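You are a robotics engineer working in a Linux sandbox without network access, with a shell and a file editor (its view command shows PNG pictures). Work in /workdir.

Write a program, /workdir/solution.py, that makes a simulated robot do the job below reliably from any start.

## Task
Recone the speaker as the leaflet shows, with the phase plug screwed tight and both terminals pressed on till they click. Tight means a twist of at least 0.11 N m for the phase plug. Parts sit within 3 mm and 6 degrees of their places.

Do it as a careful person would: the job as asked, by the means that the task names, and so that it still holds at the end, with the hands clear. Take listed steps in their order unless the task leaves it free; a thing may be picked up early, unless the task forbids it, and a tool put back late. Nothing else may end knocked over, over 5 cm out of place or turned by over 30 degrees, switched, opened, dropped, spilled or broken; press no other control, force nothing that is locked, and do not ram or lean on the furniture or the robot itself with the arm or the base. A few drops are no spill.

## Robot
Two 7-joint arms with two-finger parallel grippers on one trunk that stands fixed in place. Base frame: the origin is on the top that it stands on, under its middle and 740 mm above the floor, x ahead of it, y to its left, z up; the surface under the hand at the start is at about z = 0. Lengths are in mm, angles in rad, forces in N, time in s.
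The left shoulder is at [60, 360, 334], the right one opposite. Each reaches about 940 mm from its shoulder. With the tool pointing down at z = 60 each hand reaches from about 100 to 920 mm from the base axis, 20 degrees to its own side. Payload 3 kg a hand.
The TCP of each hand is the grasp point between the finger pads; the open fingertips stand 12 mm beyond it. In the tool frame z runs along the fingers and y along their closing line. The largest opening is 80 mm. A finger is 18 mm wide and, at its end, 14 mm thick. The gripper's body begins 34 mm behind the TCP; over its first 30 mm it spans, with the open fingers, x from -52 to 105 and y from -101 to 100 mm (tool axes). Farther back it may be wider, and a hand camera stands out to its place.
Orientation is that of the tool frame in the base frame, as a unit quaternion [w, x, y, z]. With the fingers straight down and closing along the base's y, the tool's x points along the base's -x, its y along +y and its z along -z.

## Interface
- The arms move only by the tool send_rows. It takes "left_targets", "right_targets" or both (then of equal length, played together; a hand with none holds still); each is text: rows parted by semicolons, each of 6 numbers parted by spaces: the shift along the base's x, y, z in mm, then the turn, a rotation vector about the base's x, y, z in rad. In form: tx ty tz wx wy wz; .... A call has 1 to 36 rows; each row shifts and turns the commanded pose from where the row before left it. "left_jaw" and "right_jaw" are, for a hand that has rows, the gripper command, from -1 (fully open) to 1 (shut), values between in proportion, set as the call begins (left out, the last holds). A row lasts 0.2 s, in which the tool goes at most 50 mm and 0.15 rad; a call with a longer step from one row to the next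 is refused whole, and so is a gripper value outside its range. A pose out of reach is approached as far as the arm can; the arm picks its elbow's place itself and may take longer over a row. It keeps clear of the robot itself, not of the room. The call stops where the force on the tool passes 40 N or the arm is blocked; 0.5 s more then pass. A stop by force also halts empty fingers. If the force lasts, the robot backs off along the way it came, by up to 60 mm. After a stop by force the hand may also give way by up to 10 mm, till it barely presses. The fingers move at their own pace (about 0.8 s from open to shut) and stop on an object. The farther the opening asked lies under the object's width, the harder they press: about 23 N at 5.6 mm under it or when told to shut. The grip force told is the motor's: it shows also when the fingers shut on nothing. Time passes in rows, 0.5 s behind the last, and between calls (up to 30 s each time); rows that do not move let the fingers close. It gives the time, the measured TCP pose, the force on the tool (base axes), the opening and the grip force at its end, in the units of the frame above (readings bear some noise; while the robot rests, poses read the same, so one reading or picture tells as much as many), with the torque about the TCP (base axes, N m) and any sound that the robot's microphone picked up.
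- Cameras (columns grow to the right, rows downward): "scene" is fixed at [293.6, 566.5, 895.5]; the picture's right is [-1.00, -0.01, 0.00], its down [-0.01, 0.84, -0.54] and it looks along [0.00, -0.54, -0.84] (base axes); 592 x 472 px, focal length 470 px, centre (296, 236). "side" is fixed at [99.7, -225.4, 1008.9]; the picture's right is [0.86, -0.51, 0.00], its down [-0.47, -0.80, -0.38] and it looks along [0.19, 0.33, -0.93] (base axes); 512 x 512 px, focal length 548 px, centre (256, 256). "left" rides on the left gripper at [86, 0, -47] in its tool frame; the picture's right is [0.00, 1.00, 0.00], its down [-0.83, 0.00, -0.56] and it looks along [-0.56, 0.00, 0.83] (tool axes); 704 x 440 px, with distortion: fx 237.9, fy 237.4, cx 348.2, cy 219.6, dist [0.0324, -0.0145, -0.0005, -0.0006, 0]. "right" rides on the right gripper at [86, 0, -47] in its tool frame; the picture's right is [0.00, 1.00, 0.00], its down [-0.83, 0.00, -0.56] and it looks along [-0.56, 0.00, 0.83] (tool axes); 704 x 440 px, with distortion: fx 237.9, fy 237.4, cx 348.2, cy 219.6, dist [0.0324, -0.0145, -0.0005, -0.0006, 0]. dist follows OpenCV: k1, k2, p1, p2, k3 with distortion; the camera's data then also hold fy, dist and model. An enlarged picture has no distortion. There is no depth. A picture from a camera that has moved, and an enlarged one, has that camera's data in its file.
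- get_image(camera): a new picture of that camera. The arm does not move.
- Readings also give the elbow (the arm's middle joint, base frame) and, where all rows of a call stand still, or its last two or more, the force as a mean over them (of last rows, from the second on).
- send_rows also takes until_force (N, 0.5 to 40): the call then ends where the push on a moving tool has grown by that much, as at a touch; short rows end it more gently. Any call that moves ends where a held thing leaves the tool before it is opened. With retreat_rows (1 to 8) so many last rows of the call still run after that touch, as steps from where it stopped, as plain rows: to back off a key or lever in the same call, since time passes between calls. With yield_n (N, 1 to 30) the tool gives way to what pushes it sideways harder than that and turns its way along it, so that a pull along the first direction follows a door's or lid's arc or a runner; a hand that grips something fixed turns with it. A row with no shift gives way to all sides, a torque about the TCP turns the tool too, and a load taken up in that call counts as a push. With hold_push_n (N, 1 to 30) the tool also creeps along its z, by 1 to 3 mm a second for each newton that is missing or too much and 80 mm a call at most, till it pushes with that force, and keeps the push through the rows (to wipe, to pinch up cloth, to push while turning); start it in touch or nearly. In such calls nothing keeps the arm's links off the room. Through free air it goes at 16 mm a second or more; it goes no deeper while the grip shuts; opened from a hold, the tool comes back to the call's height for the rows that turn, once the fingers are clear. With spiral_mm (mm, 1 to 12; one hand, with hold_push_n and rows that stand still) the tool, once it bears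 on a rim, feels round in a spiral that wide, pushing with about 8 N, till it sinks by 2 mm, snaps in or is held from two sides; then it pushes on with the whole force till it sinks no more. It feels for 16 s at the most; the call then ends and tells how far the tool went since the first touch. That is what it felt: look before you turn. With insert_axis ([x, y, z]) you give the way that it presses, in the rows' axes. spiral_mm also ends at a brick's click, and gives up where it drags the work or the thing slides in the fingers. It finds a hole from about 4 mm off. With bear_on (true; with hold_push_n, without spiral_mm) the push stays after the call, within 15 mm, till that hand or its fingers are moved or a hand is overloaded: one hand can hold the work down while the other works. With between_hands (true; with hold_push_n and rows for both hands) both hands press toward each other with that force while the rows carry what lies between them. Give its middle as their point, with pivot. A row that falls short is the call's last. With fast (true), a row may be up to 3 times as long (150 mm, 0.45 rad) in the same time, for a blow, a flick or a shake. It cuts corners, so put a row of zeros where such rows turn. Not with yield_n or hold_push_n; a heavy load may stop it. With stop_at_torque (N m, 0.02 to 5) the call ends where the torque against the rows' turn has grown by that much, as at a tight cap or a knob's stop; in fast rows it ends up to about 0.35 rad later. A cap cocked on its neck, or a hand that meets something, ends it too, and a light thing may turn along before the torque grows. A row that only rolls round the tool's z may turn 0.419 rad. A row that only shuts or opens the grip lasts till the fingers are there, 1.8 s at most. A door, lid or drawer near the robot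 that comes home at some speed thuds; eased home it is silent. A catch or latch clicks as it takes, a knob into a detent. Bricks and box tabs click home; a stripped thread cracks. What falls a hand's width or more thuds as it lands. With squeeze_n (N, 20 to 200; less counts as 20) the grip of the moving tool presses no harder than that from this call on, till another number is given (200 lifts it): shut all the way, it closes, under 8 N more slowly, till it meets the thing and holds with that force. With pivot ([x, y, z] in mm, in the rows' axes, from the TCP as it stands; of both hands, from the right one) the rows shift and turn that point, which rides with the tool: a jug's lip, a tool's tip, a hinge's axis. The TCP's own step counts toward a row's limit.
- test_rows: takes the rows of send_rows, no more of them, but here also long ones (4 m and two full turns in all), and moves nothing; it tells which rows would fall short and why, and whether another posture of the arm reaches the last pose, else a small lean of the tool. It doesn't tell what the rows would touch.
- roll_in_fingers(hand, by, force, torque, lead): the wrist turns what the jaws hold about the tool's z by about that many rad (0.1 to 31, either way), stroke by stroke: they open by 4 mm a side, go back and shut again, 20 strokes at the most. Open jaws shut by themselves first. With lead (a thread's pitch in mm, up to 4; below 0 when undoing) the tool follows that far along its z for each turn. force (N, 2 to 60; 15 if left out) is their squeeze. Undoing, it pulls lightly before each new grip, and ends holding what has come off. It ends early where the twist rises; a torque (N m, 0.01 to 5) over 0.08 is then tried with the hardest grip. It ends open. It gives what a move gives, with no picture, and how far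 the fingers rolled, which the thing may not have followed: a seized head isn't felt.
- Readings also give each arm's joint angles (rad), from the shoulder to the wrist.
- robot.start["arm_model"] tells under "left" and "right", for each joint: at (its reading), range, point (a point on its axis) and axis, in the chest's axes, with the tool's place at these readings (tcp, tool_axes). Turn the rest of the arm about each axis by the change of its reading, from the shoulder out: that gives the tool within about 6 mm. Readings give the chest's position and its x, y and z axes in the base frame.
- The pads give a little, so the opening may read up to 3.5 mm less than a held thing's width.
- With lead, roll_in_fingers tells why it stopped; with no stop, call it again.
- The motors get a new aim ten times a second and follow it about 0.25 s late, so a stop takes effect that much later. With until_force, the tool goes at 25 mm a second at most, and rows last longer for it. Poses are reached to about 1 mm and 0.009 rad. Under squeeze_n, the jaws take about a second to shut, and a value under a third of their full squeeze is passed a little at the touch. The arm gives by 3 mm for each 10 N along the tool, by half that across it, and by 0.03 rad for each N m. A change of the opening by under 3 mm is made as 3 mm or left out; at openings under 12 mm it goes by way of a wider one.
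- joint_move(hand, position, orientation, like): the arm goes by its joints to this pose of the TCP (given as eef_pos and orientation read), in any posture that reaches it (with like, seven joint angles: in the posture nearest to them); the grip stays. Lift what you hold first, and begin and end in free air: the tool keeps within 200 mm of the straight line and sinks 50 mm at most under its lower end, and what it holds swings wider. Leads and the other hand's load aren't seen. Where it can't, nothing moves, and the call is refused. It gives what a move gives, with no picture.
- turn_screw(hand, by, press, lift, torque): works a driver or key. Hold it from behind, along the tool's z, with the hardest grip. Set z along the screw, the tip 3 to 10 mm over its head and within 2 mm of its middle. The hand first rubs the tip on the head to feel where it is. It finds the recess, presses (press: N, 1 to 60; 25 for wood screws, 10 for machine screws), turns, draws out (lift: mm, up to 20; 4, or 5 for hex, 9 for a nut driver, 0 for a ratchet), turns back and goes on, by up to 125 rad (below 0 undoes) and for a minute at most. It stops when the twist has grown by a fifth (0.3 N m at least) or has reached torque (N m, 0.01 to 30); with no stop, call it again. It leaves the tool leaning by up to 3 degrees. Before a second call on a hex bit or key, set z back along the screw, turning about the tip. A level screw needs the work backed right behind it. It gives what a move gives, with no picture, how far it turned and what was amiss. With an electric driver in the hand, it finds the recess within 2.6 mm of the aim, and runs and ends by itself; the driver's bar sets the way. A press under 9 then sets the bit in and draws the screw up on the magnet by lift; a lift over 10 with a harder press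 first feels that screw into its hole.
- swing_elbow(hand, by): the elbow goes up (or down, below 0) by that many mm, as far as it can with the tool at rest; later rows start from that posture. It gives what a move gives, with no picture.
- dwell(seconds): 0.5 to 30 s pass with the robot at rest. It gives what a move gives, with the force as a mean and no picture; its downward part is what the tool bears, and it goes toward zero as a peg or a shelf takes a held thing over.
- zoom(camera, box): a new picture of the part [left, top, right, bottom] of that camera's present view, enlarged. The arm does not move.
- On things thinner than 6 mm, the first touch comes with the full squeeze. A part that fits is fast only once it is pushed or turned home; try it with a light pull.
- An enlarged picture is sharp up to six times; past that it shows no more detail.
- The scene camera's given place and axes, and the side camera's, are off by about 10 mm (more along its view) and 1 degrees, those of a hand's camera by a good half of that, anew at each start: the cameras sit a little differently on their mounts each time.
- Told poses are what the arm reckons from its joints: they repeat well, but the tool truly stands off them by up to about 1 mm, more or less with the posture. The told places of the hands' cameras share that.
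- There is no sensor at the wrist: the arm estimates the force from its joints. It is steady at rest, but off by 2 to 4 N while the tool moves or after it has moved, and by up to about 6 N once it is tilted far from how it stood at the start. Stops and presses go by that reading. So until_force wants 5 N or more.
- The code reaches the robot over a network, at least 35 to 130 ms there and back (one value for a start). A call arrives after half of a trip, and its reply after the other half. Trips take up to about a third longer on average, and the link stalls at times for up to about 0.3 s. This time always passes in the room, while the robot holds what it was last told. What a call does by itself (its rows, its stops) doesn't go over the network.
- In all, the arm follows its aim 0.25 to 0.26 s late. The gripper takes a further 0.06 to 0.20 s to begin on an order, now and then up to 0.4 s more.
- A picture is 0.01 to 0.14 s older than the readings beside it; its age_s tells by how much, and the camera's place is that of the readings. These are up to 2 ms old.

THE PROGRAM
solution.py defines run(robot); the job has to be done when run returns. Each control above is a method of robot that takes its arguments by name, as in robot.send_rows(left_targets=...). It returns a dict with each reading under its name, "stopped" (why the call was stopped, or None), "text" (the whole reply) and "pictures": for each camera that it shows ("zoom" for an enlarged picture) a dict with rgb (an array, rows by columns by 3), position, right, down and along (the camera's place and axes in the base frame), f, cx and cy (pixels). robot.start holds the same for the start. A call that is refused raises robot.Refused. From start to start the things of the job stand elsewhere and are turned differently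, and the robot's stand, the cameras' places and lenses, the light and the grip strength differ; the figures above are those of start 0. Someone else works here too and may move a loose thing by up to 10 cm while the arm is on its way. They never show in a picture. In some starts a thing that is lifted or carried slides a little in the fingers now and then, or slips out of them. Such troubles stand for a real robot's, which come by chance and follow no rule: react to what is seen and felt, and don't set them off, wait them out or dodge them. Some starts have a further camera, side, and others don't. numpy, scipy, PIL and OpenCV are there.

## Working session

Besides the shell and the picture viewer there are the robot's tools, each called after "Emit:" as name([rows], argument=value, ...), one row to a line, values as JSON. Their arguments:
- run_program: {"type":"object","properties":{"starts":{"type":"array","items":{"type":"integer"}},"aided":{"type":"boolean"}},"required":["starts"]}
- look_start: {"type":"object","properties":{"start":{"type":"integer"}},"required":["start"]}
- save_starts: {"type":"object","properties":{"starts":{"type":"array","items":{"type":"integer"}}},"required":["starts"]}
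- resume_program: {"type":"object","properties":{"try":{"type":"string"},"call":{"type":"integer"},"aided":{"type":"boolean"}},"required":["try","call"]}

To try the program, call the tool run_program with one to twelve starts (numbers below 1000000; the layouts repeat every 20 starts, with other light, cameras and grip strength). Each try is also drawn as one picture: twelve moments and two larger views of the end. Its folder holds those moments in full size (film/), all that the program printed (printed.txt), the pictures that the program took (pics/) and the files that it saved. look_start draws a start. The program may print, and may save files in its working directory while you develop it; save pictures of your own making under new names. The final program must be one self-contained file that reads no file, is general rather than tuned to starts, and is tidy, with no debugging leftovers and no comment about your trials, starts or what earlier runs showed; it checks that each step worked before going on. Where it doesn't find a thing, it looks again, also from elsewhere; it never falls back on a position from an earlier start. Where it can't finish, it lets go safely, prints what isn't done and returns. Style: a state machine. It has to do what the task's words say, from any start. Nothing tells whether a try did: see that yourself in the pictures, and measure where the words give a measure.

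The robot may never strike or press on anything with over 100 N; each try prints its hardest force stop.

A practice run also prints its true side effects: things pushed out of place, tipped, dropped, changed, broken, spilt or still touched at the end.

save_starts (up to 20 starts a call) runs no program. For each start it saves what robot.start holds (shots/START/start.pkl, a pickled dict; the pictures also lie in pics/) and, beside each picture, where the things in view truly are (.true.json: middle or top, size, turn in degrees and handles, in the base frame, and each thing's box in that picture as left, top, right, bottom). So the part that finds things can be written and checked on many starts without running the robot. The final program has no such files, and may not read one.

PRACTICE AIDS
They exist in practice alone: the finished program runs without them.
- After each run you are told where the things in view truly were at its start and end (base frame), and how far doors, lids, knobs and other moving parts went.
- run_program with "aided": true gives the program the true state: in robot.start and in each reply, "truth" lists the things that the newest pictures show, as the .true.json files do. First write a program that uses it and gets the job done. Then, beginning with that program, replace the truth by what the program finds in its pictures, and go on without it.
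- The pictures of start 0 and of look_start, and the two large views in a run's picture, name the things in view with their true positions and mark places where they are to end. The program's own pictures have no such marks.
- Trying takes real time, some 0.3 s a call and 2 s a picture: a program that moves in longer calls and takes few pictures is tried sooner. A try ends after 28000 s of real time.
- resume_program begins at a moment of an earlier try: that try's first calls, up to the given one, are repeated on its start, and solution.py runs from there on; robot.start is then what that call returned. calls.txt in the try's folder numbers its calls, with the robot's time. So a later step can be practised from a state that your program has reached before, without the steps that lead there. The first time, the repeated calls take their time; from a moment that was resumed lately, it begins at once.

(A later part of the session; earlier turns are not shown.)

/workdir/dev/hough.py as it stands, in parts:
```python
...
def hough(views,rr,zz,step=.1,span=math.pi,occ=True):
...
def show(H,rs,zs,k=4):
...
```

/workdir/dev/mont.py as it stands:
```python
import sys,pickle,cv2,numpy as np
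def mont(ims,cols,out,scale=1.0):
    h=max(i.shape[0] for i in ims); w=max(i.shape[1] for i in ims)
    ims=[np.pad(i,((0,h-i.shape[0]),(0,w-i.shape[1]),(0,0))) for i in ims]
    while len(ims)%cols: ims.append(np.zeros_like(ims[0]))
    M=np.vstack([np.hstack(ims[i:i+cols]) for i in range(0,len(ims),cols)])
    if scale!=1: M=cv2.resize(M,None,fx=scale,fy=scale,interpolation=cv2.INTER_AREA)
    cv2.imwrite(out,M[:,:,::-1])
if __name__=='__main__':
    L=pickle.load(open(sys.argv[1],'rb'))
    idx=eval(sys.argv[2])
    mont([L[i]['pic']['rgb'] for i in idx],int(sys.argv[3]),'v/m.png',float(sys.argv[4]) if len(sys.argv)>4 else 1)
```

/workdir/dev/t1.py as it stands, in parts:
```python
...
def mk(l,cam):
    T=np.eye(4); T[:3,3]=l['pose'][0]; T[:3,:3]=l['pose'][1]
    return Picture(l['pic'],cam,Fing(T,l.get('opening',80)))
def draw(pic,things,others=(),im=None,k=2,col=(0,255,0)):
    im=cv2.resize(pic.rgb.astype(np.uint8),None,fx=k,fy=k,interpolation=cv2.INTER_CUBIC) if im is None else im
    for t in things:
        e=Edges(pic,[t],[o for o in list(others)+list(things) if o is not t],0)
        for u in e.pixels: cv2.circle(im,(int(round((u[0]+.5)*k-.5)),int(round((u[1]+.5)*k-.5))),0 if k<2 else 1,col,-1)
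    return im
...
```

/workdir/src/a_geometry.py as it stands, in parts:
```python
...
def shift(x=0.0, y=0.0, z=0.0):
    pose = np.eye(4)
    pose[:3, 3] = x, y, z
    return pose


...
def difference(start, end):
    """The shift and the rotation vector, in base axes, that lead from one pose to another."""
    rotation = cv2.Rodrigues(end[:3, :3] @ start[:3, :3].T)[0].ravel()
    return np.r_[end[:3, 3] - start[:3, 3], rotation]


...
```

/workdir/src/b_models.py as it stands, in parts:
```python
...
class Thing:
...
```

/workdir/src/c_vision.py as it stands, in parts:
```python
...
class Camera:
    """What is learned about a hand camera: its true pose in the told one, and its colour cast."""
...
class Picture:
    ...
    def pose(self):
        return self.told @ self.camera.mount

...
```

```bash
cd /workdir && cat src/c_vision.py
```

```text
# ---------------------------------------------------------------------------------------------
# Vision
# ---------------------------------------------------------------------------------------------

def ramp(values, low, high):
    return np.clip((values - low) / (high - low), 0, 1)


def sample(image, pixels):
    """The image's values at these pixels, zero outside."""
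    flat = pixels.reshape(-1, 2).astype(np.float32)
    rows = np.resize(flat, (len(flat) // 1024 + 1, 1024, 2))
    values = cv2.remap(image, rows, None, cv2.INTER_LINEAR)
    return values.reshape(-1, *image.shape[2:])[:len(flat)].reshape(pixels.shape[:-1] + image.shape[2:])


@dataclass
class Camera:
    """What is learned about a hand camera: its true pose in the told one, and its colour cast."""
    mount: np.ndarray = field(default_factory=lambda: np.eye(4))
    cast: np.ndarray = None


class Picture:
    def __init__(self, data, camera, fingers):
        self.camera, self.fingers = camera, fingers
        left, _, right = np.linalg.svd(np.array([data["right"], data["down"], data["along"]]).T)
        self.told = shift(*data["position"])
        self.told[:3, :3] = left @ right
        self.focal, self.centre = data["f"], np.array([data["cx"], data["cy"]]) - 0.5
        self.rgb = rgb = np.asarray(data["rgb"], np.float32)
        self.size = np.array(rgb.shape[1::-1])
        lab = cv2.GaussianBlur(cv2.cvtColor(rgb / 255, cv2.COLOR_RGB2Lab), (0, 0), 0.9)
        self.slopes = [cv2.Scharr(lab, -1, 1 - axis, axis, scale=1 / 32) for axis in (0, 1)]
        self.grain = 0.3 + 2.5 * float(np.median(length(self.slopes[0])))
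        red, green, blue = np.log(cv2.GaussianBlur(rgb, (0, 0), 0.8) + 8).transpose(2, 0, 1)
        chroma = np.array([red - green, (red + green) / 2 - blue])
        if camera.cast is None:
            camera.cast = np.median(chroma, axis=(1, 2), keepdims=True)
        self.redness, self.warmth = chroma - camera.cast
        self.light = (red + green + blue) / 3

    @property
    def pose(self):
        return self.told @ self.camera.mount

    @property
    def eye(self):
        return self.pose[:3, 3]

    def colour(self, name):
        """How well each pixel matches a colour, from 0 to 1."""
        if name == "warm":
            return ramp(self.warmth, 0.35, 0.55) * ramp(self.redness, 1.3, 1.1)
        if name == "red":
            return ramp(self.redness - 0.5 * self.warmth, 0.3, 0.6)
        if name == "green":
            return ramp(self.redness, -0.08, -0.2)
        if name == "cream":
            return ramp(self.warmth, 0.1, 0.18) * ramp(self.redness, -0.08, 0.0)
        if name == "paper":
            return ramp(self.redness, 0.015, 0.05) * ramp(self.warmth, 0.2, 0.14)
        shade = ramp(self.light - np.percentile(self.light, 70), -0.4, -0.8)
        return shade * ramp(self.warmth, 0.5, 0.3) * ramp(abs(self.redness), 0.3, 0.15)

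    def pixels(self, seen):
        """The pixels of points given in the camera's frame."""
        return seen[..., :2] * (self.focal / np.maximum(seen[..., 2:], 1)) + self.centre

    def project(self, points):
        return self.pixels(apply(invert(self.pose), points))

    def inside(self, pixels):
        return (abs(pixels - self.size / 2) < self.size / 2 - 4).all(-1)

    def shows(self, points, things):
        """Which of the points are in the picture and hidden neither by the things nor by the fingers."""
        shown = self.inside(self.project(points))
        for thing in (*things, self.fingers):
            shown[shown] = ~thing.hides(points[shown], self.eye)
        return shown


class Edges:
    """A picture's edges near the expected outline of some things: a few candidates for each outline point."""

    def __init__(self, picture, things, others, reach):
        self.picture = picture
        found = []
        for thing in things:
            eye = apply(invert(thing.pose), picture.eye)
            for shape in thing.model.shapes:
                points, tangents = shape.edges(eye, 0.6 + thing.model.radius / 30)
                found.append((apply(thing.pose, points), tangents @ thing.pose[:3, :3].T))
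        points, tangents = map(np.vstack, zip(*found))
        shown = picture.shows(points, [*things, *others])
        self.share = shown.sum() / (np.sum(~np.any([t.hides(points, picture.eye) for t in things], axis=0)) + 1)
        self.points = points = points[shown]
        self.pixels = picture.project(points)
        along = picture.project(points + 0.05 * tangents[shown]) - self.pixels
        along /= length(along)[:, None] + 1e-12
        self.normals = along[:, ::-1] * [1, -1]
        self.scale = picture.focal / np.maximum(apply(invert(picture.pose), points)[:, 2], 1)
        self.blur = np.hypot(0.25, 0.55 / self.scale)

        width = int(min(reach * np.median(np.r_[self.scale, 1]), 40)) + 4
        offsets = np.arange(-width, width + 0.1, 0.5)
        across = self.pixels[:, None] + self.normals[:, None] * offsets[:, None]
        dx, dy = (sample(slope, across) for slope in picture.slopes)
        steep = length(dx * self.normals[:, None, :1] + dy * self.normals[:, None, 1:])
        askew = length(dx * along[:, None, :1] + dy * along[:, None, 1:])
        before, here, after = steep[:, :-2], steep[:, 1:-1], steep[:, 2:]
        peaks = (here > before) & (here >= after) & (askew[:, 1:-1] < 0.6 * here)
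        strength = peaks * here ** 2 / (here ** 2 + picture.grain ** 2)
        offsets = offsets[1:-1] + 0.25 * (before - after) / np.minimum(before - 2 * here + after, -1e-6)
        best = np.argsort(-peaks.astype(float) * here * np.exp(-(offsets / width) ** 2), axis=1)[:, :5]
        self.offsets = np.take_along_axis(offsets, best, 1) / self.scale[:, None]
        self.strength = np.take_along_axis(strength, best, 1)

    def moved(self, motion, mount):
        """How far, in mm across itself, the outline goes when the things and the camera's mount move."""
        seen = apply(invert(self.picture.pose @ mount) @ motion, self.points)
        return ((self.picture.pixels(seen) - self.pixels) * self.normals).sum(1) / self.scale


def fit(pictures, things, others, reach, slack, axes=np.eye(4), mount_slack=None):
    """Move the things, as one body, till their outlines lie on the pictures' edges.

    `slack` is how far they are expected to be off along and about `axes`; with `mount_slack` the
    camera's mount is corrected too. Each thing's quality becomes the share of its outline that is matched.
    """
    slack = np.r_[slack, mount_slack or []] + 1e-6
    total = np.zeros(len(slack))
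    units = np.diag(np.resize([1e-2] * 3 + [1e-4] * 3, len(slack)))

    def motions(step):
        frame = axes.copy()
        frame[:3, 3] = things[0].middle
        return frame @ nudge(step[:6]) @ invert(frame), nudge(step[6:]) if mount_slack else np.eye(4)

    for window in (reach, reach / 2, reach / 5, 0):
        edges = [Edges(picture, things, others, window) for picture in pictures]
        offsets, strength, blur = (np.concatenate([getattr(e, name) for e in edges])
                                   for name in ("offsets", "strength", "blur"))
        if len(blur) < 12:
            things[0].quality = 0.0
            return 0.0
        slopes = np.stack([np.concatenate([e.moved(*motions(unit)) for e in edges]) / unit.sum() for unit in units], 1)
        step = np.zeros(len(slack))
        for width in np.linspace(0.6, 0.25, 8) * window:
            misses = offsets - (slopes @ step)[:, None]
            match = strength * np.exp(-0.5 * misses ** 2 / (blur ** 2 + width ** 2)[:, None])
            weights = match / (match.sum(1, keepdims=True) + 0.2) * (40 * len(edges) / len(blur) / blur ** 2)[:, None]
            normal = slopes.T @ (slopes * weights.sum(1)[:, None]) + np.diag(slack ** -2.0)
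            step = np.linalg.solve(normal, slopes.T @ (weights * offsets).sum(1) - total / slack ** 2)
        total += step
        motion, mount = motions(step)
        for thing in things:
            thing.pose = motion @ thing.pose
        pictures[0].camera.mount = pictures[0].camera.mount @ mount
    things[0].quality = match.max(1).mean() * min(1.0, 2.5 * max(e.share for e in edges))
    return things[0].quality


def propose(picture, model, rest, symmetry, floor, area, count):
    """The poses, resting within the area (x, y, x, y), where the picture best shows the model's colour."""
    colour = picture.colour(model.colour).astype(np.float32)
    inner, outer = model.probes(rest)
    centre = np.r_[(inner[:, :2].min(0) + inner[:, :2].max(0)) / 2, 0]
    inner, outer, spacing = inner - centre, outer - centre, model.margin
    grid = np.stack(np.meshgrid(np.arange(area[0], area[2], spacing), np.arange(area[1], area[3], spacing)), -1)
    grid = np.dstack([grid, floor(grid)])
    size = 2 * int(length(inner[:, :2]).min() / spacing) + 3
    tinted = sample(colour, picture.project(grid + (0, 0, inner[:, 2].mean()))) > 0.5
    places = grid[cv2.dilate(tinted.astype(np.uint8), np.ones((size, size), np.uint8)) > 0]
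    if not len(places):
        return []
    count_of_yaws = int(symmetry * length(inner[:, :2]).max() / spacing / 2) + 12 if symmetry else 1
    yaws = angles(count_of_yaws, symmetry or 0)
    back = invert(picture.pose)
    seen = apply(back, places).astype(np.float32)[:, None]
    scores = []
    for yaw in yaws:
        pixels = picture.pixels(seen + (np.r_[inner, outer] @ (back @ turn(z=yaw))[:3, :3].T).astype(np.float32))
        values = sample(colour, pixels).reshape(len(places), 2, -1)
        scores.append((values[:, 0] * (1.25 - values[:, 1])).mean(1))
    scores, poses = np.array(scores), []
    while len(poses) < count and scores.max() > 0.3:
        yaw, place = np.unravel_index(scores.argmax(), scores.shape)
        poses.append(shift(*places[place]) @ turn(z=yaws[yaw]) @ shift(*-centre) @ rest)
        alike = np.cos(yaws - yaws[yaw]) > 0.7
        scores[np.ix_(alike, length(places - places[place]) < 4 * spacing)] = 0
    return poses
```

```bash
cd /workdir && cat dev/t1.py dev/t2.py dev/hough.py dev/kin.py
```

```text
import sys,pickle,glob,time
sys.path.insert(0,'dev')
from mont import mont
exec(''.join(open(f).read() for f in sorted(glob.glob('src/[abc]_*.py'))))
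np.set_printoptions(precision=2,suppress=True,linewidth=200)
class Fing:
    def __init__(s,T,op):
        s.shapes=[Box((-10,sd*(op/2-1),-11),(10,sd*(op/2+16),13),T) for sd in(1,-1)]+[Box((-11,sd*(op/2+2),-36),(11,sd*(op/2+28),-6),T) for sd in(1,-1)]
    def hides(s,p,e): return np.any([b.hides(p,e) for b in s.shapes],axis=0)
def mk(l,cam):
    T=np.eye(4); T[:3,3]=l['pose'][0]; T[:3,:3]=l['pose'][1]
    return Picture(l['pic'],cam,Fing(T,l.get('opening',80)))
def draw(pic,things,others=(),im=None,k=2,col=(0,255,0)):
    im=cv2.resize(pic.rgb.astype(np.uint8),None,fx=k,fy=k,interpolation=cv2.INTER_CUBIC) if im is None else im
    for t in things:
        e=Edges(pic,[t],[o for o in list(others)+list(things) if o is not t],0)
        for u in e.pixels: cv2.circle(im,(int(round((u[0]+.5)*k-.5)),int(round((u[1]+.5)*k-.5))),0 if k<2 else 1,col,-1)
    return im
if __name__=='__main__':
  ims=[]
  for d in sorted(glob.glob('runs/007_*'))[:2]:
    L=pickle.load(open(d+'/log.pkl','rb')); cam=Camera(); pic=mk(L[1],cam)
    known=[]
    for m,n in [(BASKET,1),(TRAYS[0],1),(TRAYS[1],1),(LEAFLET,1),(CONE,1),(SPIDER,1),(GASKET,4),(COIL,1),(PLUG,1),(RED,1),(BLACK,1)]:
        t0=time.time(); C=[]
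        for rest,sym in m.rests:
            for P in propose(pic,m,rest,sym,lambda g:np.zeros(g.shape[:-1])+(0 if m in(BASKET,LEAFLET,*TRAYS) else 3),(20,-500,700,500),3+n):
                t=Thing(m,P); C.append(t)
        t1=time.time()
        for t in C: fit([pic],[t],known,m.margin*(4 if m is BASKET else 1.5),[10,10,10 if m in(BASKET,LEAFLET,*TRAYS) else 3,0,0,.2])
        C.sort(key=lambda t:-t.quality)
        print(m.name,'%.2f %.2f'%(t1-t0,time.time()-t1),[(t.middle.round(0).tolist(),round(float(t.quality),2)) for t in C[:n+2]])
        known+=C[:n]
    ims.append(draw(pic,known))
  mont(ims,1,'v/m.png')
exec(open('dev/t1.py').read().split("if __name__")[0])
L=pickle.load(open('runs/004_start1/log.pkl','rb'))
print([(i,l['tag']) for i,l in enumerate(L[:35])])
cam=Camera(); cam.cast=np.zeros((2,1,1))
idx=[i for i,l in enumerate(L[:21]) if 'dist' not in l['pic']]
pics=[mk(L[i],cam) for i in idx]
b=Thing(BASKET,shift(357,65,0))
for r in (10,4):
    t0=time.time(); print(fit(pics[:12],[b],[],r,[10,10,1,.005,.005,.1],mount_slack=[10,10,10,.02,.02,.02]),difference(np.eye(4),b.pose)*[1,1,1,1e3,1e3,1e3],difference(np.eye(4),cam.mount)*[1,1,1,1e3,1e3,1e3],time.time()-t0)
pickle.dump(cam.mount,open('dev/mount_r1.pkl','wb'))
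ims=[]
for i,p in zip(idx,pics):
    t=Thing(BASKET,b.pose.copy()); q=fit([p],[t],[],2,[2,2,1,.005,.005,.01]); print(i,round(q,2),difference(b.pose,t.pose)*[1,1,1,1e3,1e3,1e3])
    ims.append(draw(p,[t],k=1))
mont([ims[i] for i in (0,2,5,8,11,14)],2,'v/m.png')
exec(open('dev/t1.py').read().split("if __name__")[0])
def hough(views,rr,zz,step=.1,span=math.pi,occ=True):
    rs=np.arange(*rr,step); zs=np.arange(*zz,step); H=np.zeros((len(zs),len(rs))); N=np.zeros_like(H)
    for p,T,others in views:
        g=np.hypot(length(p.slopes[0]),length(p.slopes[1])).astype(np.float32); g=g/(g+3*p.grain)
        for a in np.linspace(-span,span,60,endpoint=False)+span/60:
            R,Z=np.meshgrid(rs,zs); P=apply(T,np.dstack([R*np.cos(a),R*np.sin(a),Z])); u=p.project(P)
            ok=p.inside(u)
            if not ok.any(): continue
            H+=sample(g,u)*ok; N+=ok
    return H/np.maximum(N,20),rs,zs
def show(H,rs,zs,k=4):
    im=cv2.applyColorMap((np.clip((H-H.min())/(H.max()-H.min()),0,1)*255).astype(np.uint8),cv2.COLORMAP_INFERNO)[::-1,:,::-1]
    im=cv2.resize(im,None,fx=k,fy=k,interpolation=cv2.INTER_LINEAR).copy()
    mx=(H==cv2.dilate(H,np.ones((11,7))))&(H>H.min()+.55*(H.max()-H.min()))
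    out=[]
    for i,j in zip(*np.nonzero(mx)):
        if 0<i<len(zs)-1 and 0<j<len(rs)-1:
            out.append((round(rs[j],1),round(zs[i],1),round(H[i,j],2))); cv2.putText(im,'%.1f,%.1f'%(rs[j],zs[i]),(j*k-25,(len(zs)-i)*k-6),0,.4,(0,255,255),1)
    print([tuple(map(float,o)) for o in out]); return im
if __name__=='__main__':
    L=pickle.load(open('runs/004_start1/log.pkl','rb')); cam=Camera(pickle.load(open('dev/mount_r1.pkl','rb')),np.zeros((2,1,1)))
    V=[]
    for l in L[:21]:
        p=mk(l,cam); t=Thing(BASKET,shift(357.7,66,-.7)@turn(z=-.011)); fit([p],[t],[],2,[2,2,1,.005,.005,.01]); V.append((p,t.pose,[]))
    ims=[show(*hough(V,(84,95),(72,90)),4),show(*hough(V,(70,78),(72,90)),4),show(*hough(V,(37,52),(30,48)),4),show(*hough(V,(1,22),(30,62),.15),3)]
    mont(ims,4,'v/m.png',.8)
import numpy as np, pickle, math
from scipy.spatial.transform import Rotation as Rot
np.set_printoptions(precision=2, suppress=True, linewidth=200)
def down(yaw,tilt=0.): return Rot.from_euler('ZY',[yaw,tilt]).as_matrix()@np.diag([-1.,1,-1])
class K:
    def __init__(s,st,h):
        m=st['arm_model'][h]; c=np.array(st['chest position'])
        s.q0=np.array(m['at']); s.lim=np.array(m['range']); s.P=np.array(m['point'])+c; s.A=np.array(m['axis']); s.A/=np.linalg.norm(s.A,axis=1)[:,None]
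        s.t=np.array(m['tcp'])+c; s.R=np.array(m['tool_axes']).T
    def fk(s,q):
        R=np.eye(3); t=np.zeros(3); Ps=[];As=[]
        Rs=Rot.from_rotvec(s.A*(q-s.q0)[:,None]).as_matrix()
        for i in range(7):
            Ps.append(R@s.P[i]+t); As.append(R@s.A[i])
            t=t+R@(s.P[i]-Rs[i]@s.P[i]); R=R@Rs[i]
        return R@s.t+t,R@s.R,np.array(Ps),np.array(As)
    def ik(s,p,R,q,it=80):
        q=q.copy()
        for i in range(it):
            t,Rr,P,A=s.fk(q); e=np.r_[(p-t)/300,Rot.from_matrix(R@Rr.T).as_rotvec()]
            if abs(e).max()<1e-3: return q
            J=np.vstack([np.cross(A,t-P).T/300,A.T])
            e=e/max(1,abs(e).max()/.3)
            free=np.ones(7)
            for _ in range(3):
                Jf=J*free; d=Jf.T@np.linalg.solve(Jf@Jf.T+1e-3*np.eye(6),e)
                bad=((q+d<s.lim[:,0]+.03)|(q+d>s.lim[:,1]-.03))&(free>0)
                if not bad.any(): break
                free[bad]=0
            q=np.clip(q+d,s.lim[:,0]+.03,s.lim[:,1]-.03)
        return None
if __name__=='__main__':
    st=pickle.load(open('shots/1/start.pkl','rb'))
    k=K(st,'right'); D=math.radians
    print(k.fk(np.array([0.019, -0.468, 0.037, 2.196, 0.019, 1.414, 0.051]))[:2])
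    for z in (15,60,150,250):
      for r in (180,200,220,240,260,280,320,700,760,790):
        p=np.array([60+r*.7071,-360+r*.7071,z]); q=k.ik(p,down(D(45)),np.array([D(45),0.2,0,2.5,0,.5,0]))
        print(z,r,q,None if q is None else k.fk(q)[2][3])
```

View /workdir/start0/pics/000_side.png

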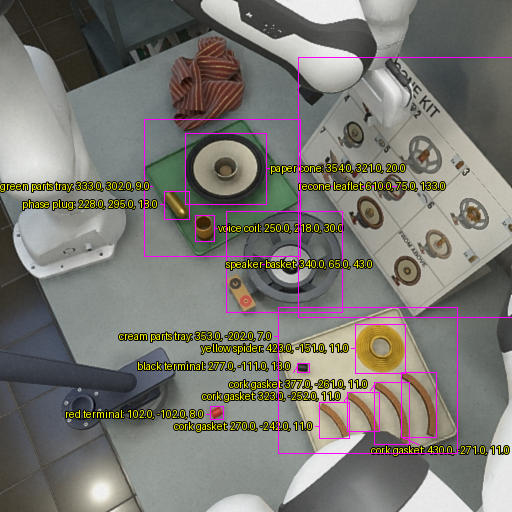

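```bash
cd /workdir && cat dev/xlib.py dev/p1.py dev/e4.py dev/e5.py dev/e6.py dev/e8.py dev/mont.py; ls runs; ls shots/1 shots/1/pics; python3 -c "
import json
for t in json.load(open('shots/1/pics/000_scene.true.json')) : print(t)
" | cut -c1-300
```

```text
import numpy as np, cv2, pickle, math
from scipy.spatial.transform import Rotation as Rot
np.set_printoptions(precision=2, suppress=True, linewidth=200)
def quatR(q): return Rot.from_quat([q[1],q[2],q[3],q[0]]).as_matrix()
def Rz(a): return Rot.from_rotvec([0,0,a]).as_matrix()
def Ry(a): return Rot.from_rotvec([0,a,0]).as_matrix()
def down(yaw,tilt=0.):
    # tilt>0: camera high (tool leans so that it points away from the camera side)
    return Rz(yaw)@Ry(tilt)@np.diag([-1.,1,-1])
CAMP=np.array([86,0,-47.]); 
class X:
    def __init__(s,robot):
        s.robot=robot; s.r=robot.start; s.log=[]
    def pose(s,h): return np.array(s.r[h+'_eef_pos'],float), quatR(s.r[h+'_orientation'])
    def call(s,name,**k):
        r=getattr(s.robot,name)(**k)
        if 'left_eef_pos' in r: s.r=r
        extra=[l for l in r['text'].split('\n') if not l.startswith(('t:','left_','right_','chest','left joints','right joints','stops so far','hardest press'))]
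        if extra and name not in('zoom','get_image'): print('   !',name,[e[:230].replace('the force on the tool changed by as much as was asked; the commanded pose now lies on the row\'s line, as far along as the tool got','touch') for e in extra])
        return r
    def move(s,h,p,R=None,step=30,rstep=.12,jaw=None,**k):
        p0,R0=s.pose(h)
        R=R0 if R is None else R
        d=np.array(p,float)-p0; w=Rot.from_matrix(R@R0.T).as_rotvec()
        n=max(1,int(math.ceil(max(np.linalg.norm(d)/step,np.linalg.norm(w)/rstep))))
        row=' '.join('%.4f'%x for x in np.r_[d,w]/n)
        while n>0:
            m=min(n,36); n-=m
            a={h+'_targets':';'.join([row]*m)}
            if jaw is not None: a[h+'_jaw']=1-jaw/40.
            r=s.call('send_rows',**a,**k)
            if r['stopped']: break
        p1,R1=s.pose(h)
        print('move',h,np.array(p,float),'err',p1-p,Rot.from_matrix(R1@R.T).as_rotvec()*1000,'F',r[h+'_force'],'op',r[h+'_opening'],r[h+'_grasp_force'],'t',r['t'])
        return r
    def campix(s,h,P):
        p,R=s.pose(h)
        d=R.T@(np.array(P,float)-p)-CAMP
        z=d@[-.562,0,.827]
        return np.array([348+238*d[1]/z,220+238*(d@[-.827,0,-.562])/z]),z
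    def shot(s,h,P,size,tag='',aspect=1.6):
        u,z=s.campix(h,P)
        hh=size/z*238/2; w=hh*aspect
        u=np.clip(u,[w,hh],[704-w,440-hh])
        r=s.call('zoom',camera=h,box=[int(u[0]-w),int(u[1]-hh),int(u[0]+w),int(u[1]+hh)])
        pic=r['pictures']['zoom']
        print('shot',tag,r['text'],pic['rgb'].shape,pic['f'],pic['cx'],pic['cy'])
        s.log.append(dict(tag=tag,hand=h,pose=s.pose(h),pic=pic,opening=s.r[h+'_opening']))
    def full(s,h,tag=''):
        r=s.call('get_image',camera=h)
        s.log.append(dict(tag=tag,hand=h,pose=s.pose(h) if h in('left','right') else None,pic=r['pictures'][h]))
    def save(s): pickle.dump(s.log,open('log.pkl','wb'))
    def viewpose(s,P,yaw,elev,dist):
        # camera axis through P, looking down by elev
        R=down(yaw,elev-math.radians(55.8))
        al=R@np.array([-.562,0,.827])
        return np.array(P,float)-al*dist-R@CAMP,R
class Y(X):
    def __init__(s,robot):
        X.__init__(s,robot); s.cmd={h:s.pose(h) for h in('left','right')}
    def go(s,h,p,R=None,step=40,rstep=.14,jaw=None,quiet=True,**k):
        p0,R0=s.cmd[h]; R=R0 if R is None else R; p=np.array(p,float)
        d=p-p0; w=Rot.from_matrix(R@R0.T).as_rotvec()
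        n=max(1,int(math.ceil(max(np.linalg.norm(d)/step,np.linalg.norm(w)/rstep))))
        row=' '.join('%.5f'%x for x in np.r_[d,w]/n)
        while n>0:
            m=min(n,36); n-=m
            a={h+'_targets':';'.join([row]*m)}
            if jaw is not None: a[h+'_jaw']=1-jaw/40.
            r=s.call('send_rows',**a,**k)
            if r['stopped']: break
        p1,R1=s.pose(h)
        s.cmd[h]=(p,R) if not r['stopped'] and np.linalg.norm(p1-p)<4 else (p1,R if np.linalg.norm(Rot.from_matrix(R1@R.T).as_rotvec())<.02 else R1)
        if not quiet or r['stopped'] or np.linalg.norm(p1-p)>1.5: print('go',h[0],p,'at',p1,'F',r[h+'_force'],'op',r[h+'_opening'],r[h+'_grasp_force'],'t',r['t'])
        return r
    def jaw(s,h,o,**k):
        r=s.call('send_rows',**{h+'_targets':';'.join(['0 0 0 0 0 0']*5),h+'_jaw':1-o/40.},**k)
        print('jaw',o,r[h+'_opening'],r[h+'_grasp_force'],r[h+'_force'])
    def sh(s,h,P,size,tag=''):
        import io,contextlib
        with contextlib.redirect_stdout(io.StringIO()): s.shot(h,P,size,tag)
    def tr(s,h,names):
        r=s.robot.get_image(camera=h)
        T=[t for t in r['truth'] if 'yaw' in t and any(n in t['name'].split() for n in names)]
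        print('   truth',s.r['t'],[(t['name'],t['centre'],t['yaw'],t['tilt'],t['foot_top_z']) for t in T]); return T
def run(robot):
    x=X(robot); x.move_=x.move; D=math.radians
    import io,contextlib
    with contextlib.redirect_stdout(io.StringIO()):
        x.move('right',[400,-330,300],down(0))
        x.move('left',[340,200,270],down(0,D(30)))
        r=x.call('zoom',camera='left',box=[0,0,704,440]); x.log.append(dict(hand='left',pose=x.pose('left'),pic=r['pictures']['zoom'],truth=robot.start['truth']+r['truth']))
        x.move('left',[400,400,300],down(0))
        x.move('right',[330,-110,270],down(0,D(30)))
        r=x.call('zoom',camera='right',box=[0,0,704,440]); x.log.append(dict(hand='right',pose=x.pose('right'),pic=r['pictures']['zoom'],truth=r['truth']))
        r=x.call('zoom',camera='right',box=[150,0,550,400]); x.log.append(dict(hand='right',pose=x.pose('right'),pic=r['pictures']['zoom'],truth=r['truth']))
    print([(l['pic']['rgb'].shape,l['pic']['f']) for l in x.log])
    x.save()
def run(robot):
    x=Y(robot); D=math.radians; h='right'
    B=np.array([356.7,65,0]); Z=np.array([0,0,1.])
    x.go('left',[330,600,330],down(D(30)))
    x.go(h,[400,-100,250],down(D(20)))
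    def xy(p,z): return np.array([p[0],p[1],z])
    def put(name,P,zg,op,zhover,zend,yaw,rel,yaw2=None,off=(0,0),goff=(0,0),fixed=False):
        R=down(D(yaw))
        x.go(h,xy(P,180),R,jaw=op); x.go(h,xy(P,zg+50))
        T=x.tr(h,[name]) if not fixed else None
        if T: P=T[0]['centre']
        P=np.array(P[:2])+goff
        x.go(h,xy(P,zg+30)); x.go(h,xy(P,zg),step=10,until_force=8)
        x.jaw(h,0); x.go(h,xy(P,180)); x.sh(h,x.pose(h)[0]-Z*15,110,name)
        Q=B+[off[0],off[1],0]
        x.go(h,xy(Q,180),down(D(yaw if yaw2 is None else yaw2))); x.go(h,xy(Q,zhover)); x.sh(h,xy(Q,zhover-25),130,name)
        x.go(h,xy(Q,zend),step=3,until_force=6,quiet=False); x.sh(h,xy(Q,zend),130,name)
        if rel is None: return
        x.jaw(h,rel); x.go(h,xy(Q,170)); 
        if not fixed: x.tr(h,[name])
        x.sh(h,xy(B,60),200,name)
    put('coil',[260,228],52,60,110,50,50,42)
    put('spider',[405,-110],22.5,65,105,45,90,52)
    put('cone',[367,328],38,65,125,60,40,60)
    put('gasket',[437+10,-225],23,30,115,90,2,20,0,off=(82.5,0),fixed=True) if 0 else None
    put('gasket',[437+10,-225],23,30,115,90,92,20,90,off=(82.5,0),fixed=True)
    put('gasket',[383+10,-227],23,30,115,90,92,20,180,off=(0,82.5),fixed=True)
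    x.go(h,[400,0,200],down(D(90)))
    put('plug',[253,298],55,50,150,90,70,None)
    x.tr(h,['plug','gasket'])
    for i in range(3):
        r=x.call('roll_in_fingers',hand=h,by=25,force=20,torque=.15,lead=1.5); print(x.pose(h)[0], r['t'])
        x.tr(h,['plug']); x.sh(h,xy(B,90),130)
        if 'twist' in r['text']: break
    x.save()
def run(robot):
    x=Y(robot); D=math.radians; h='right'
    B=np.array([357.2,65,0]); Z=np.array([0,0,1.])
    def xy(p,z): return np.array([p[0],p[1],z])
    P=[253,298]
    x.go(h,xy(P,180),down(D(150)),jaw=50); x.go(h,xy(P,85)); x.go(h,xy(P,55),step=10,until_force=8)
    x.jaw(h,0); x.go(h,xy(P,180)); x.sh(h,x.pose(h)[0]-Z*15,110)
    x.go(h,xy(B,180),down(D(90))); x.go(h,xy(B,135)); x.sh(h,xy(B,90),110)
    x.go(h,xy(B,90),step=3,until_force=6,quiet=False); x.sh(h,xy(B,90),110)
    x.tr(h,['plug'])
    for i in range(4):
        r=x.call('roll_in_fingers',hand=h,by=6.28 if i==0 else 25,force=20,torque=.15,lead=1.5); print(x.pose(h)[0], r['t'],r[h+'_opening'],r[h+'_wrist_torque'])
        x.tr(h,['plug','basket']); x.sh(h,xy(B,90),130)
        if 'twist' in r['text']: break
    x.go(h,xy(B,200)); x.sh(h,xy(B,80),200)
    for P in ([157,-116,8],[134,-210,8]):
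        x.go(h,*x.viewpose(P,D(90),D(85),190)); x.sh(h,P,60)
    x.save()
def run(robot):
    x=Y(robot); D=math.radians; h='right'
    B=np.array([357.2,65,0]); Z=np.array([0,0,1.])
    def xy(p,z): return np.array([p[0],p[1],z])
    def J(h): print(h,x.r[h+'_joint angles'],x.r[h+'_elbow'],x.r['t'])
    print(list(robot.start.keys()))
    def jm(p,R,like):
        q=Rot.from_matrix(R).as_quat()
        r=x.call('joint_move',hand=h,position=[float(v) for v in p],orientation=[float(q[3]),*map(float,q[:3])],like=like); x.cmd[h]=(np.array(p,float),R)
        print('jm',x.pose(h)[0]-p,Rot.from_matrix(x.pose(h)[1]@R.T).as_rotvec()*1000); J(h)
    Q=[408,-194]
    x.jaw(h,28); x.go(h,[401,-191,150]); T=x.tr(h,['red']); J(h)
    Q=T[0]['centre']
    jm(xy(Q,150),down(0),[.45,0,0,2.6,0,.5,.45])
    x.go(h,xy(Q,150),jaw=34); print(x.pose(h)[0]); x.go(h,xy(Q,50)); x.sh(h,Q,60); x.go(h,xy(Q,24),step=5,until_force=6,quiet=False); x.jaw(h,0); x.go(h,xy(Q,150)); x.sh(h,xy(Q,140),60)
    A=B+[-111,-20,0]
    jm(xy(A,150),down(0),[1.14,0,0,2.4,0,.6,1.14]); x.go(h,xy(A,75)); x.sh(h,xy(A,45),70); J(h); x.tr(h,['red'])
    x.go(h,xy(A,50),step=2,until_force=5,quiet=False); x.sh(h,xy(A,45),70); x.tr(h,['red'])
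    for i in range(8):
        r=x.go(h,x.cmd[h][0]-Z*1.5,quiet=False)
        if r[h+'_force'][2]>28: break
    x.sh(h,xy(A,45),70); x.tr(h,['red','basket'])
    x.save()
import sys,pickle,cv2,numpy as np
def mont(ims,cols,out,scale=1.0):
    h=max(i.shape[0] for i in ims); w=max(i.shape[1] for i in ims)
    ims=[np.pad(i,((0,h-i.shape[0]),(0,w-i.shape[1]),(0,0))) for i in ims]
    while len(ims)%cols: ims.append(np.zeros_like(ims[0]))
    M=np.vstack([np.hstack(ims[i:i+cols]) for i in range(0,len(ims),cols)])
    if scale!=1: M=cv2.resize(M,None,fx=scale,fy=scale,interpolation=cv2.INTER_AREA)
    cv2.imwrite(out,M[:,:,::-1])
if __name__=='__main__':
    L=pickle.load(open(sys.argv[1],'rb'))
    idx=eval(sys.argv[2])
    mont([L[i]['pic']['rgb'] for i in idx],int(sys.argv[3]),'v/m.png',float(sys.argv[4]) if len(sys.argv)>4 else 1)
002_start1
003_start1
004_start1
005_start1
006_start1
007_start100
007_start103
007_start105
007_start109
007_start111
007_start113
007_start114
007_start115
007_start116
007_start119
008_start2
009_start6
010_start6
011_start6
012_start6
013_start6
014_start6
015_start6
shots/1:
pics
start.pkl

shots/1/pics:
000_left.json
000_left.png
000_left.true.json
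000_right.json
000_right.png
000_right.true.json
000_scene.json
000_scene.png
000_scene.true.json
000_side.json
000_side.png
000_side.true.json
time_s
things
```

```bash
cd /workdir && python3 -c "
import json
for t in json.load(open('shots/1/pics/000_scene.true.json'))['things']: print({k:v for k,v in t.items() if k!='box'})
" | cut -c1-260; python3 dev/mont.py runs/004_start1/log.pkl "[21,23,25,27,29,31,32,34,47,49,51,53,55,56,57,2]" 4 0.5
```

```text
{'name': 'voice coil', 'centre': [260.0, 228.0, 30.0], 'size': [33.0, 33.0, 50.0], 'yaw': -90.0, 'tilt': 0, 'foot_top_z': [5.0, 55.0]}
{'name': 'yellow spider', 'centre': [414.0, -124.0, 11.0], 'size': [92.0, 92.0, 12.0], 'yaw': -90.0, 'tilt': 0, 'foot_top_z': [5.0, 17.0]}
{'name': 'paper cone', 'centre': [367.0, 328.0, 20.0], 'size': [169.0, 169.0, 29.0], 'yaw': -90.0, 'tilt': 0, 'foot_top_z': [5.0, 34.0]}
{'name': 'cork gasket', 'centre': [442.0, -240.0, 11.0], 'size': [119.0, 31.0, 12.0], 'yaw': -90.0, 'tilt': 0, 'foot_top_z': [5.0, 17.0]}
{'name': 'cork gasket', 'centre': [388.0, -240.0, 11.0], 'size': [119.0, 31.0, 12.0], 'yaw': -90.0, 'tilt': 0, 'foot_top_z': [5.0, 17.0]}
{'name': 'cork gasket', 'centre': [334.0, -240.0, 11.0], 'size': [119.0, 31.0, 12.0], 'yaw': -90.0, 'tilt': 0, 'foot_top_z': [5.0, 17.0]}
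{'name': 'cork gasket', 'centre': [280.0, -240.0, 11.0], 'size': [119.0, 31.0, 12.0], 'yaw': -90.0, 'tilt': 0, 'foot_top_z': [5.0, 17.0]}
{'name': 'phase plug', 'centre': [246.0, 360.0, 18.0], 'size': [26.0, 26.0, 63.0], 'yaw': 75.0, 'tilt': 90, 'foot_top_z': [5.0, 31.0]}
{'name': 'red terminal', 'centre': [241.0, -145.0, 13.0], 'size': [16.0, 15.0, 20.0], 'yaw': 179.0, 'tilt': 90, 'foot_top_z': [5.0, 21.0]}
{'name': 'black terminal', 'centre': [169.0, -210.0, 8.0], 'size': [16.0, 15.0, 20.0], 'yaw': 104.0, 'tilt': 90, 'foot_top_z': [0.0, 15.0]}
{'name': 'recone leaflet', 'centre': [607.0, 15.0, 133.0], 'size': [420.0, 193.0, 265.0], 'yaw': -92.0, 'tilt': 0, 'foot_top_z': [0.0, 265.0]}
{'name': 'cream parts tray', 'centre': [354.0, -186.0, 7.0], 'size': [250.0, 250.0, 13.0], 'yaw': -90.0, 'tilt': 0, 'foot_top_z': [0.0, 13.0]}
{'name': 'green parts tray', 'centre': [345.0, 310.0, 9.0], 'size': [240.0, 250.0, 17.0], 'yaw': -90.0, 'tilt': 0, 'foot_top_z': [0.0, 17.0]}
{'name': 'speaker basket', 'centre': [340.0, 65.0, 43.0], 'size': [182.0, 215.0, 86.0], 'yaw': -90.0, 'tilt': 0, 'foot_top_z': [0.0, 86.0]}
{'name': 'red grille cloth', 'centre': [436.0, 557.0, 21.0], 'corners': [[325.0, 457.0, 15.0], [468.0, 460.0, 5.0], [525.0, 643.0, 1.0], [378.0, 623.0, 11.0]], 'top_z': 67.0, 'own_corners': [[453.0, 646.0, 1.0], [517.0, 549.0, 1.0], [337.0, 503.0, 1.0], [368.0
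```

View /workdir/v/m.png

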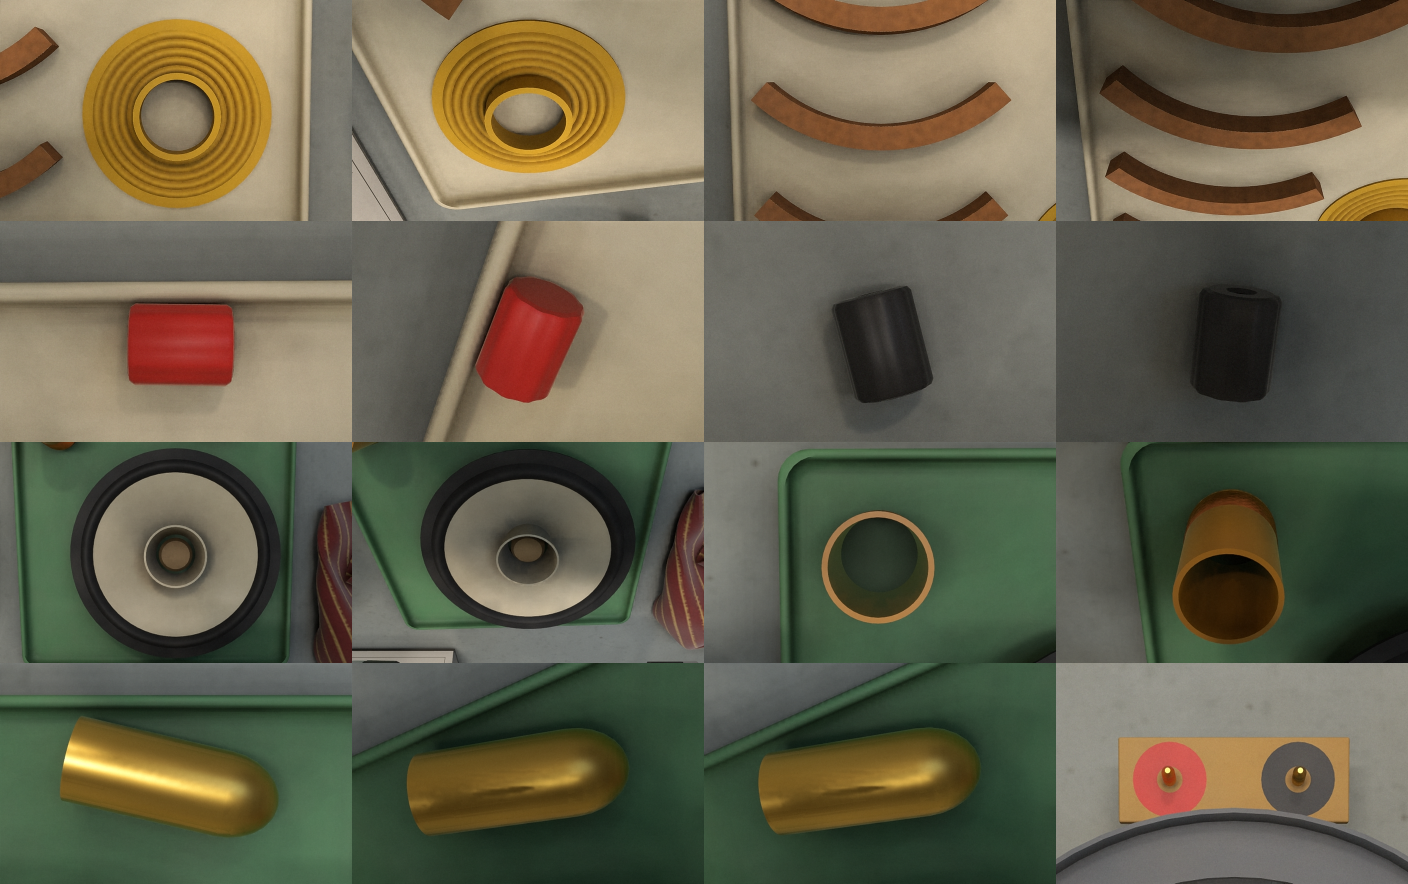

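```bash
cd /workdir && cat > dev/t3.py <<'E'
exec(open('dev/hough.py').read().split("if __name__=='__main__':\n    L")[0])
L=pickle.load(open('runs/004_start1/log.pkl','rb')); cam=Camera(pickle.load(open('dev/mount_r1.pkl','rb')),np.zeros((2,1,1)))
ims=[];hs=[]
def go(m,P,idx,wins,span=math.pi,at=np.eye(4),slack=[5,5,1,0,0,.1]):
    V=[]
    for i in idx:
        p=mk(L[i],cam); t=Thing(m,P.copy()); fit([p],[t],[],5,slack); q=fit([p],[t],[],1.5,slack); V.append((p,t.pose@at,[]))
        print(m.name,i,round(q,2),difference(P,t.pose)*[1,1,1,1e3,1e3,1e3])
        if i==idx[-2]: ims.append(draw(p,[t],k=1))
    for w in wins: hs.append(show(*hough(V,*w,span=span),3))
go(SPIDER,shift(414,-124,5),[21,22,23,24],[((14,24),(-3,15)),((42,50),(-3,5))])
go(CONE,shift(367,328,5),[47,48,49,50],[((15,28),(20,33)),((62,88),(18,33),.15)])
go(COIL,shift(260,228,5),[51,52,53,54],[((12,20),(45,54)),((12,20),(-3,15))])
go(GASKET,shift(388+10,-240,5),[25,26,27,28],[((74,91),(-3,15))],span=.7,at=shift(-82.5))
mont(ims,2,'v/m.png'); mont(hs,4,'v/h.png',.7)
E
python3 dev/t3.py
```

```text
spider 21 0.89 [ 0.18  1.4  -0.08  0.    0.    0.  ]
spider 22 0.76 [ 0.78  1.63 -0.14  0.   -0.   -0.05]
spider 23 0.75 [-0.04  1.01  0.02  0.    0.   -0.08]
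spider 24 0.79 [ 1.28  0.75 -0.08 -0.   -0.   -0.05]
[(17.3, 1.0, 0.49), (21.8, 3.1, 0.47), (17.3, 11.2, 0.78), (20.4, 11.2, 0.65)]
[(45.9, 0.9, 0.73)]
cone 47 0.9 [ 0.5  -0.41 -0.49  0.   -0.    0.06]
cone 48 0.73 [-0.42 -0.06 -0.48  0.   -0.    0.04]
cone 49 0.69 [-0.35 -0.44 -0.05  0.    0.    0.  ]
cone 50 0.64 [ 0.73 -0.21  0.21  0.    0.   -0.02]
[(24.9, 26.7, 0.64), (23.4, 27.8, 0.76)]
[(84.5, 25.0, 0.64), (66.0, 25.6, 0.84)]
voice coil 51 0.99 [-0.53 -0.33  0.    0.    0.    0.  ]
voice coil 52 0.87 [-0.55 -0.53 -0.2   0.   -0.   -0.05]
voice coil 53 0.86 [-0.69 -0.94 -0.26  0.   -0.   -0.05]
voice coil 54 0.86 [-0.32 -0.63 -0.18  0.   -0.   -0.07]
[(16.7, 49.9, 0.71), (14.9, 50.0, 0.76)]
[(17.2, 2.9, 0.38), (14.7, 3.5, 0.34), (14.5, 7.2, 0.31), (14.4, 9.4, 0.31), (17.1, 10.0, 0.34), (17.0, 13.3, 0.33), (17.1, 14.0, 0.33)]
gasket 25 0.9 [ 0.67  0.38 -0.86 -0.   -0.   -9.43]
gasket 26 0.91 [  0.86   1.7   -0.54   0.     0.   -15.69]
gasket 27 0.9 [  1.04   1.44  -0.48   0.    -0.   -15.14]
gasket 28 0.91 [  1.73   1.04  -0.65   0.    -0.   -12.67]
[(77.0, 0.0, 0.76), (84.6, 6.0, 0.47), (82.5, 7.6, 0.48), (80.5, 9.2, 0.5), (88.1, 11.9, 0.74), (76.9, 12.1, 0.69)]
```

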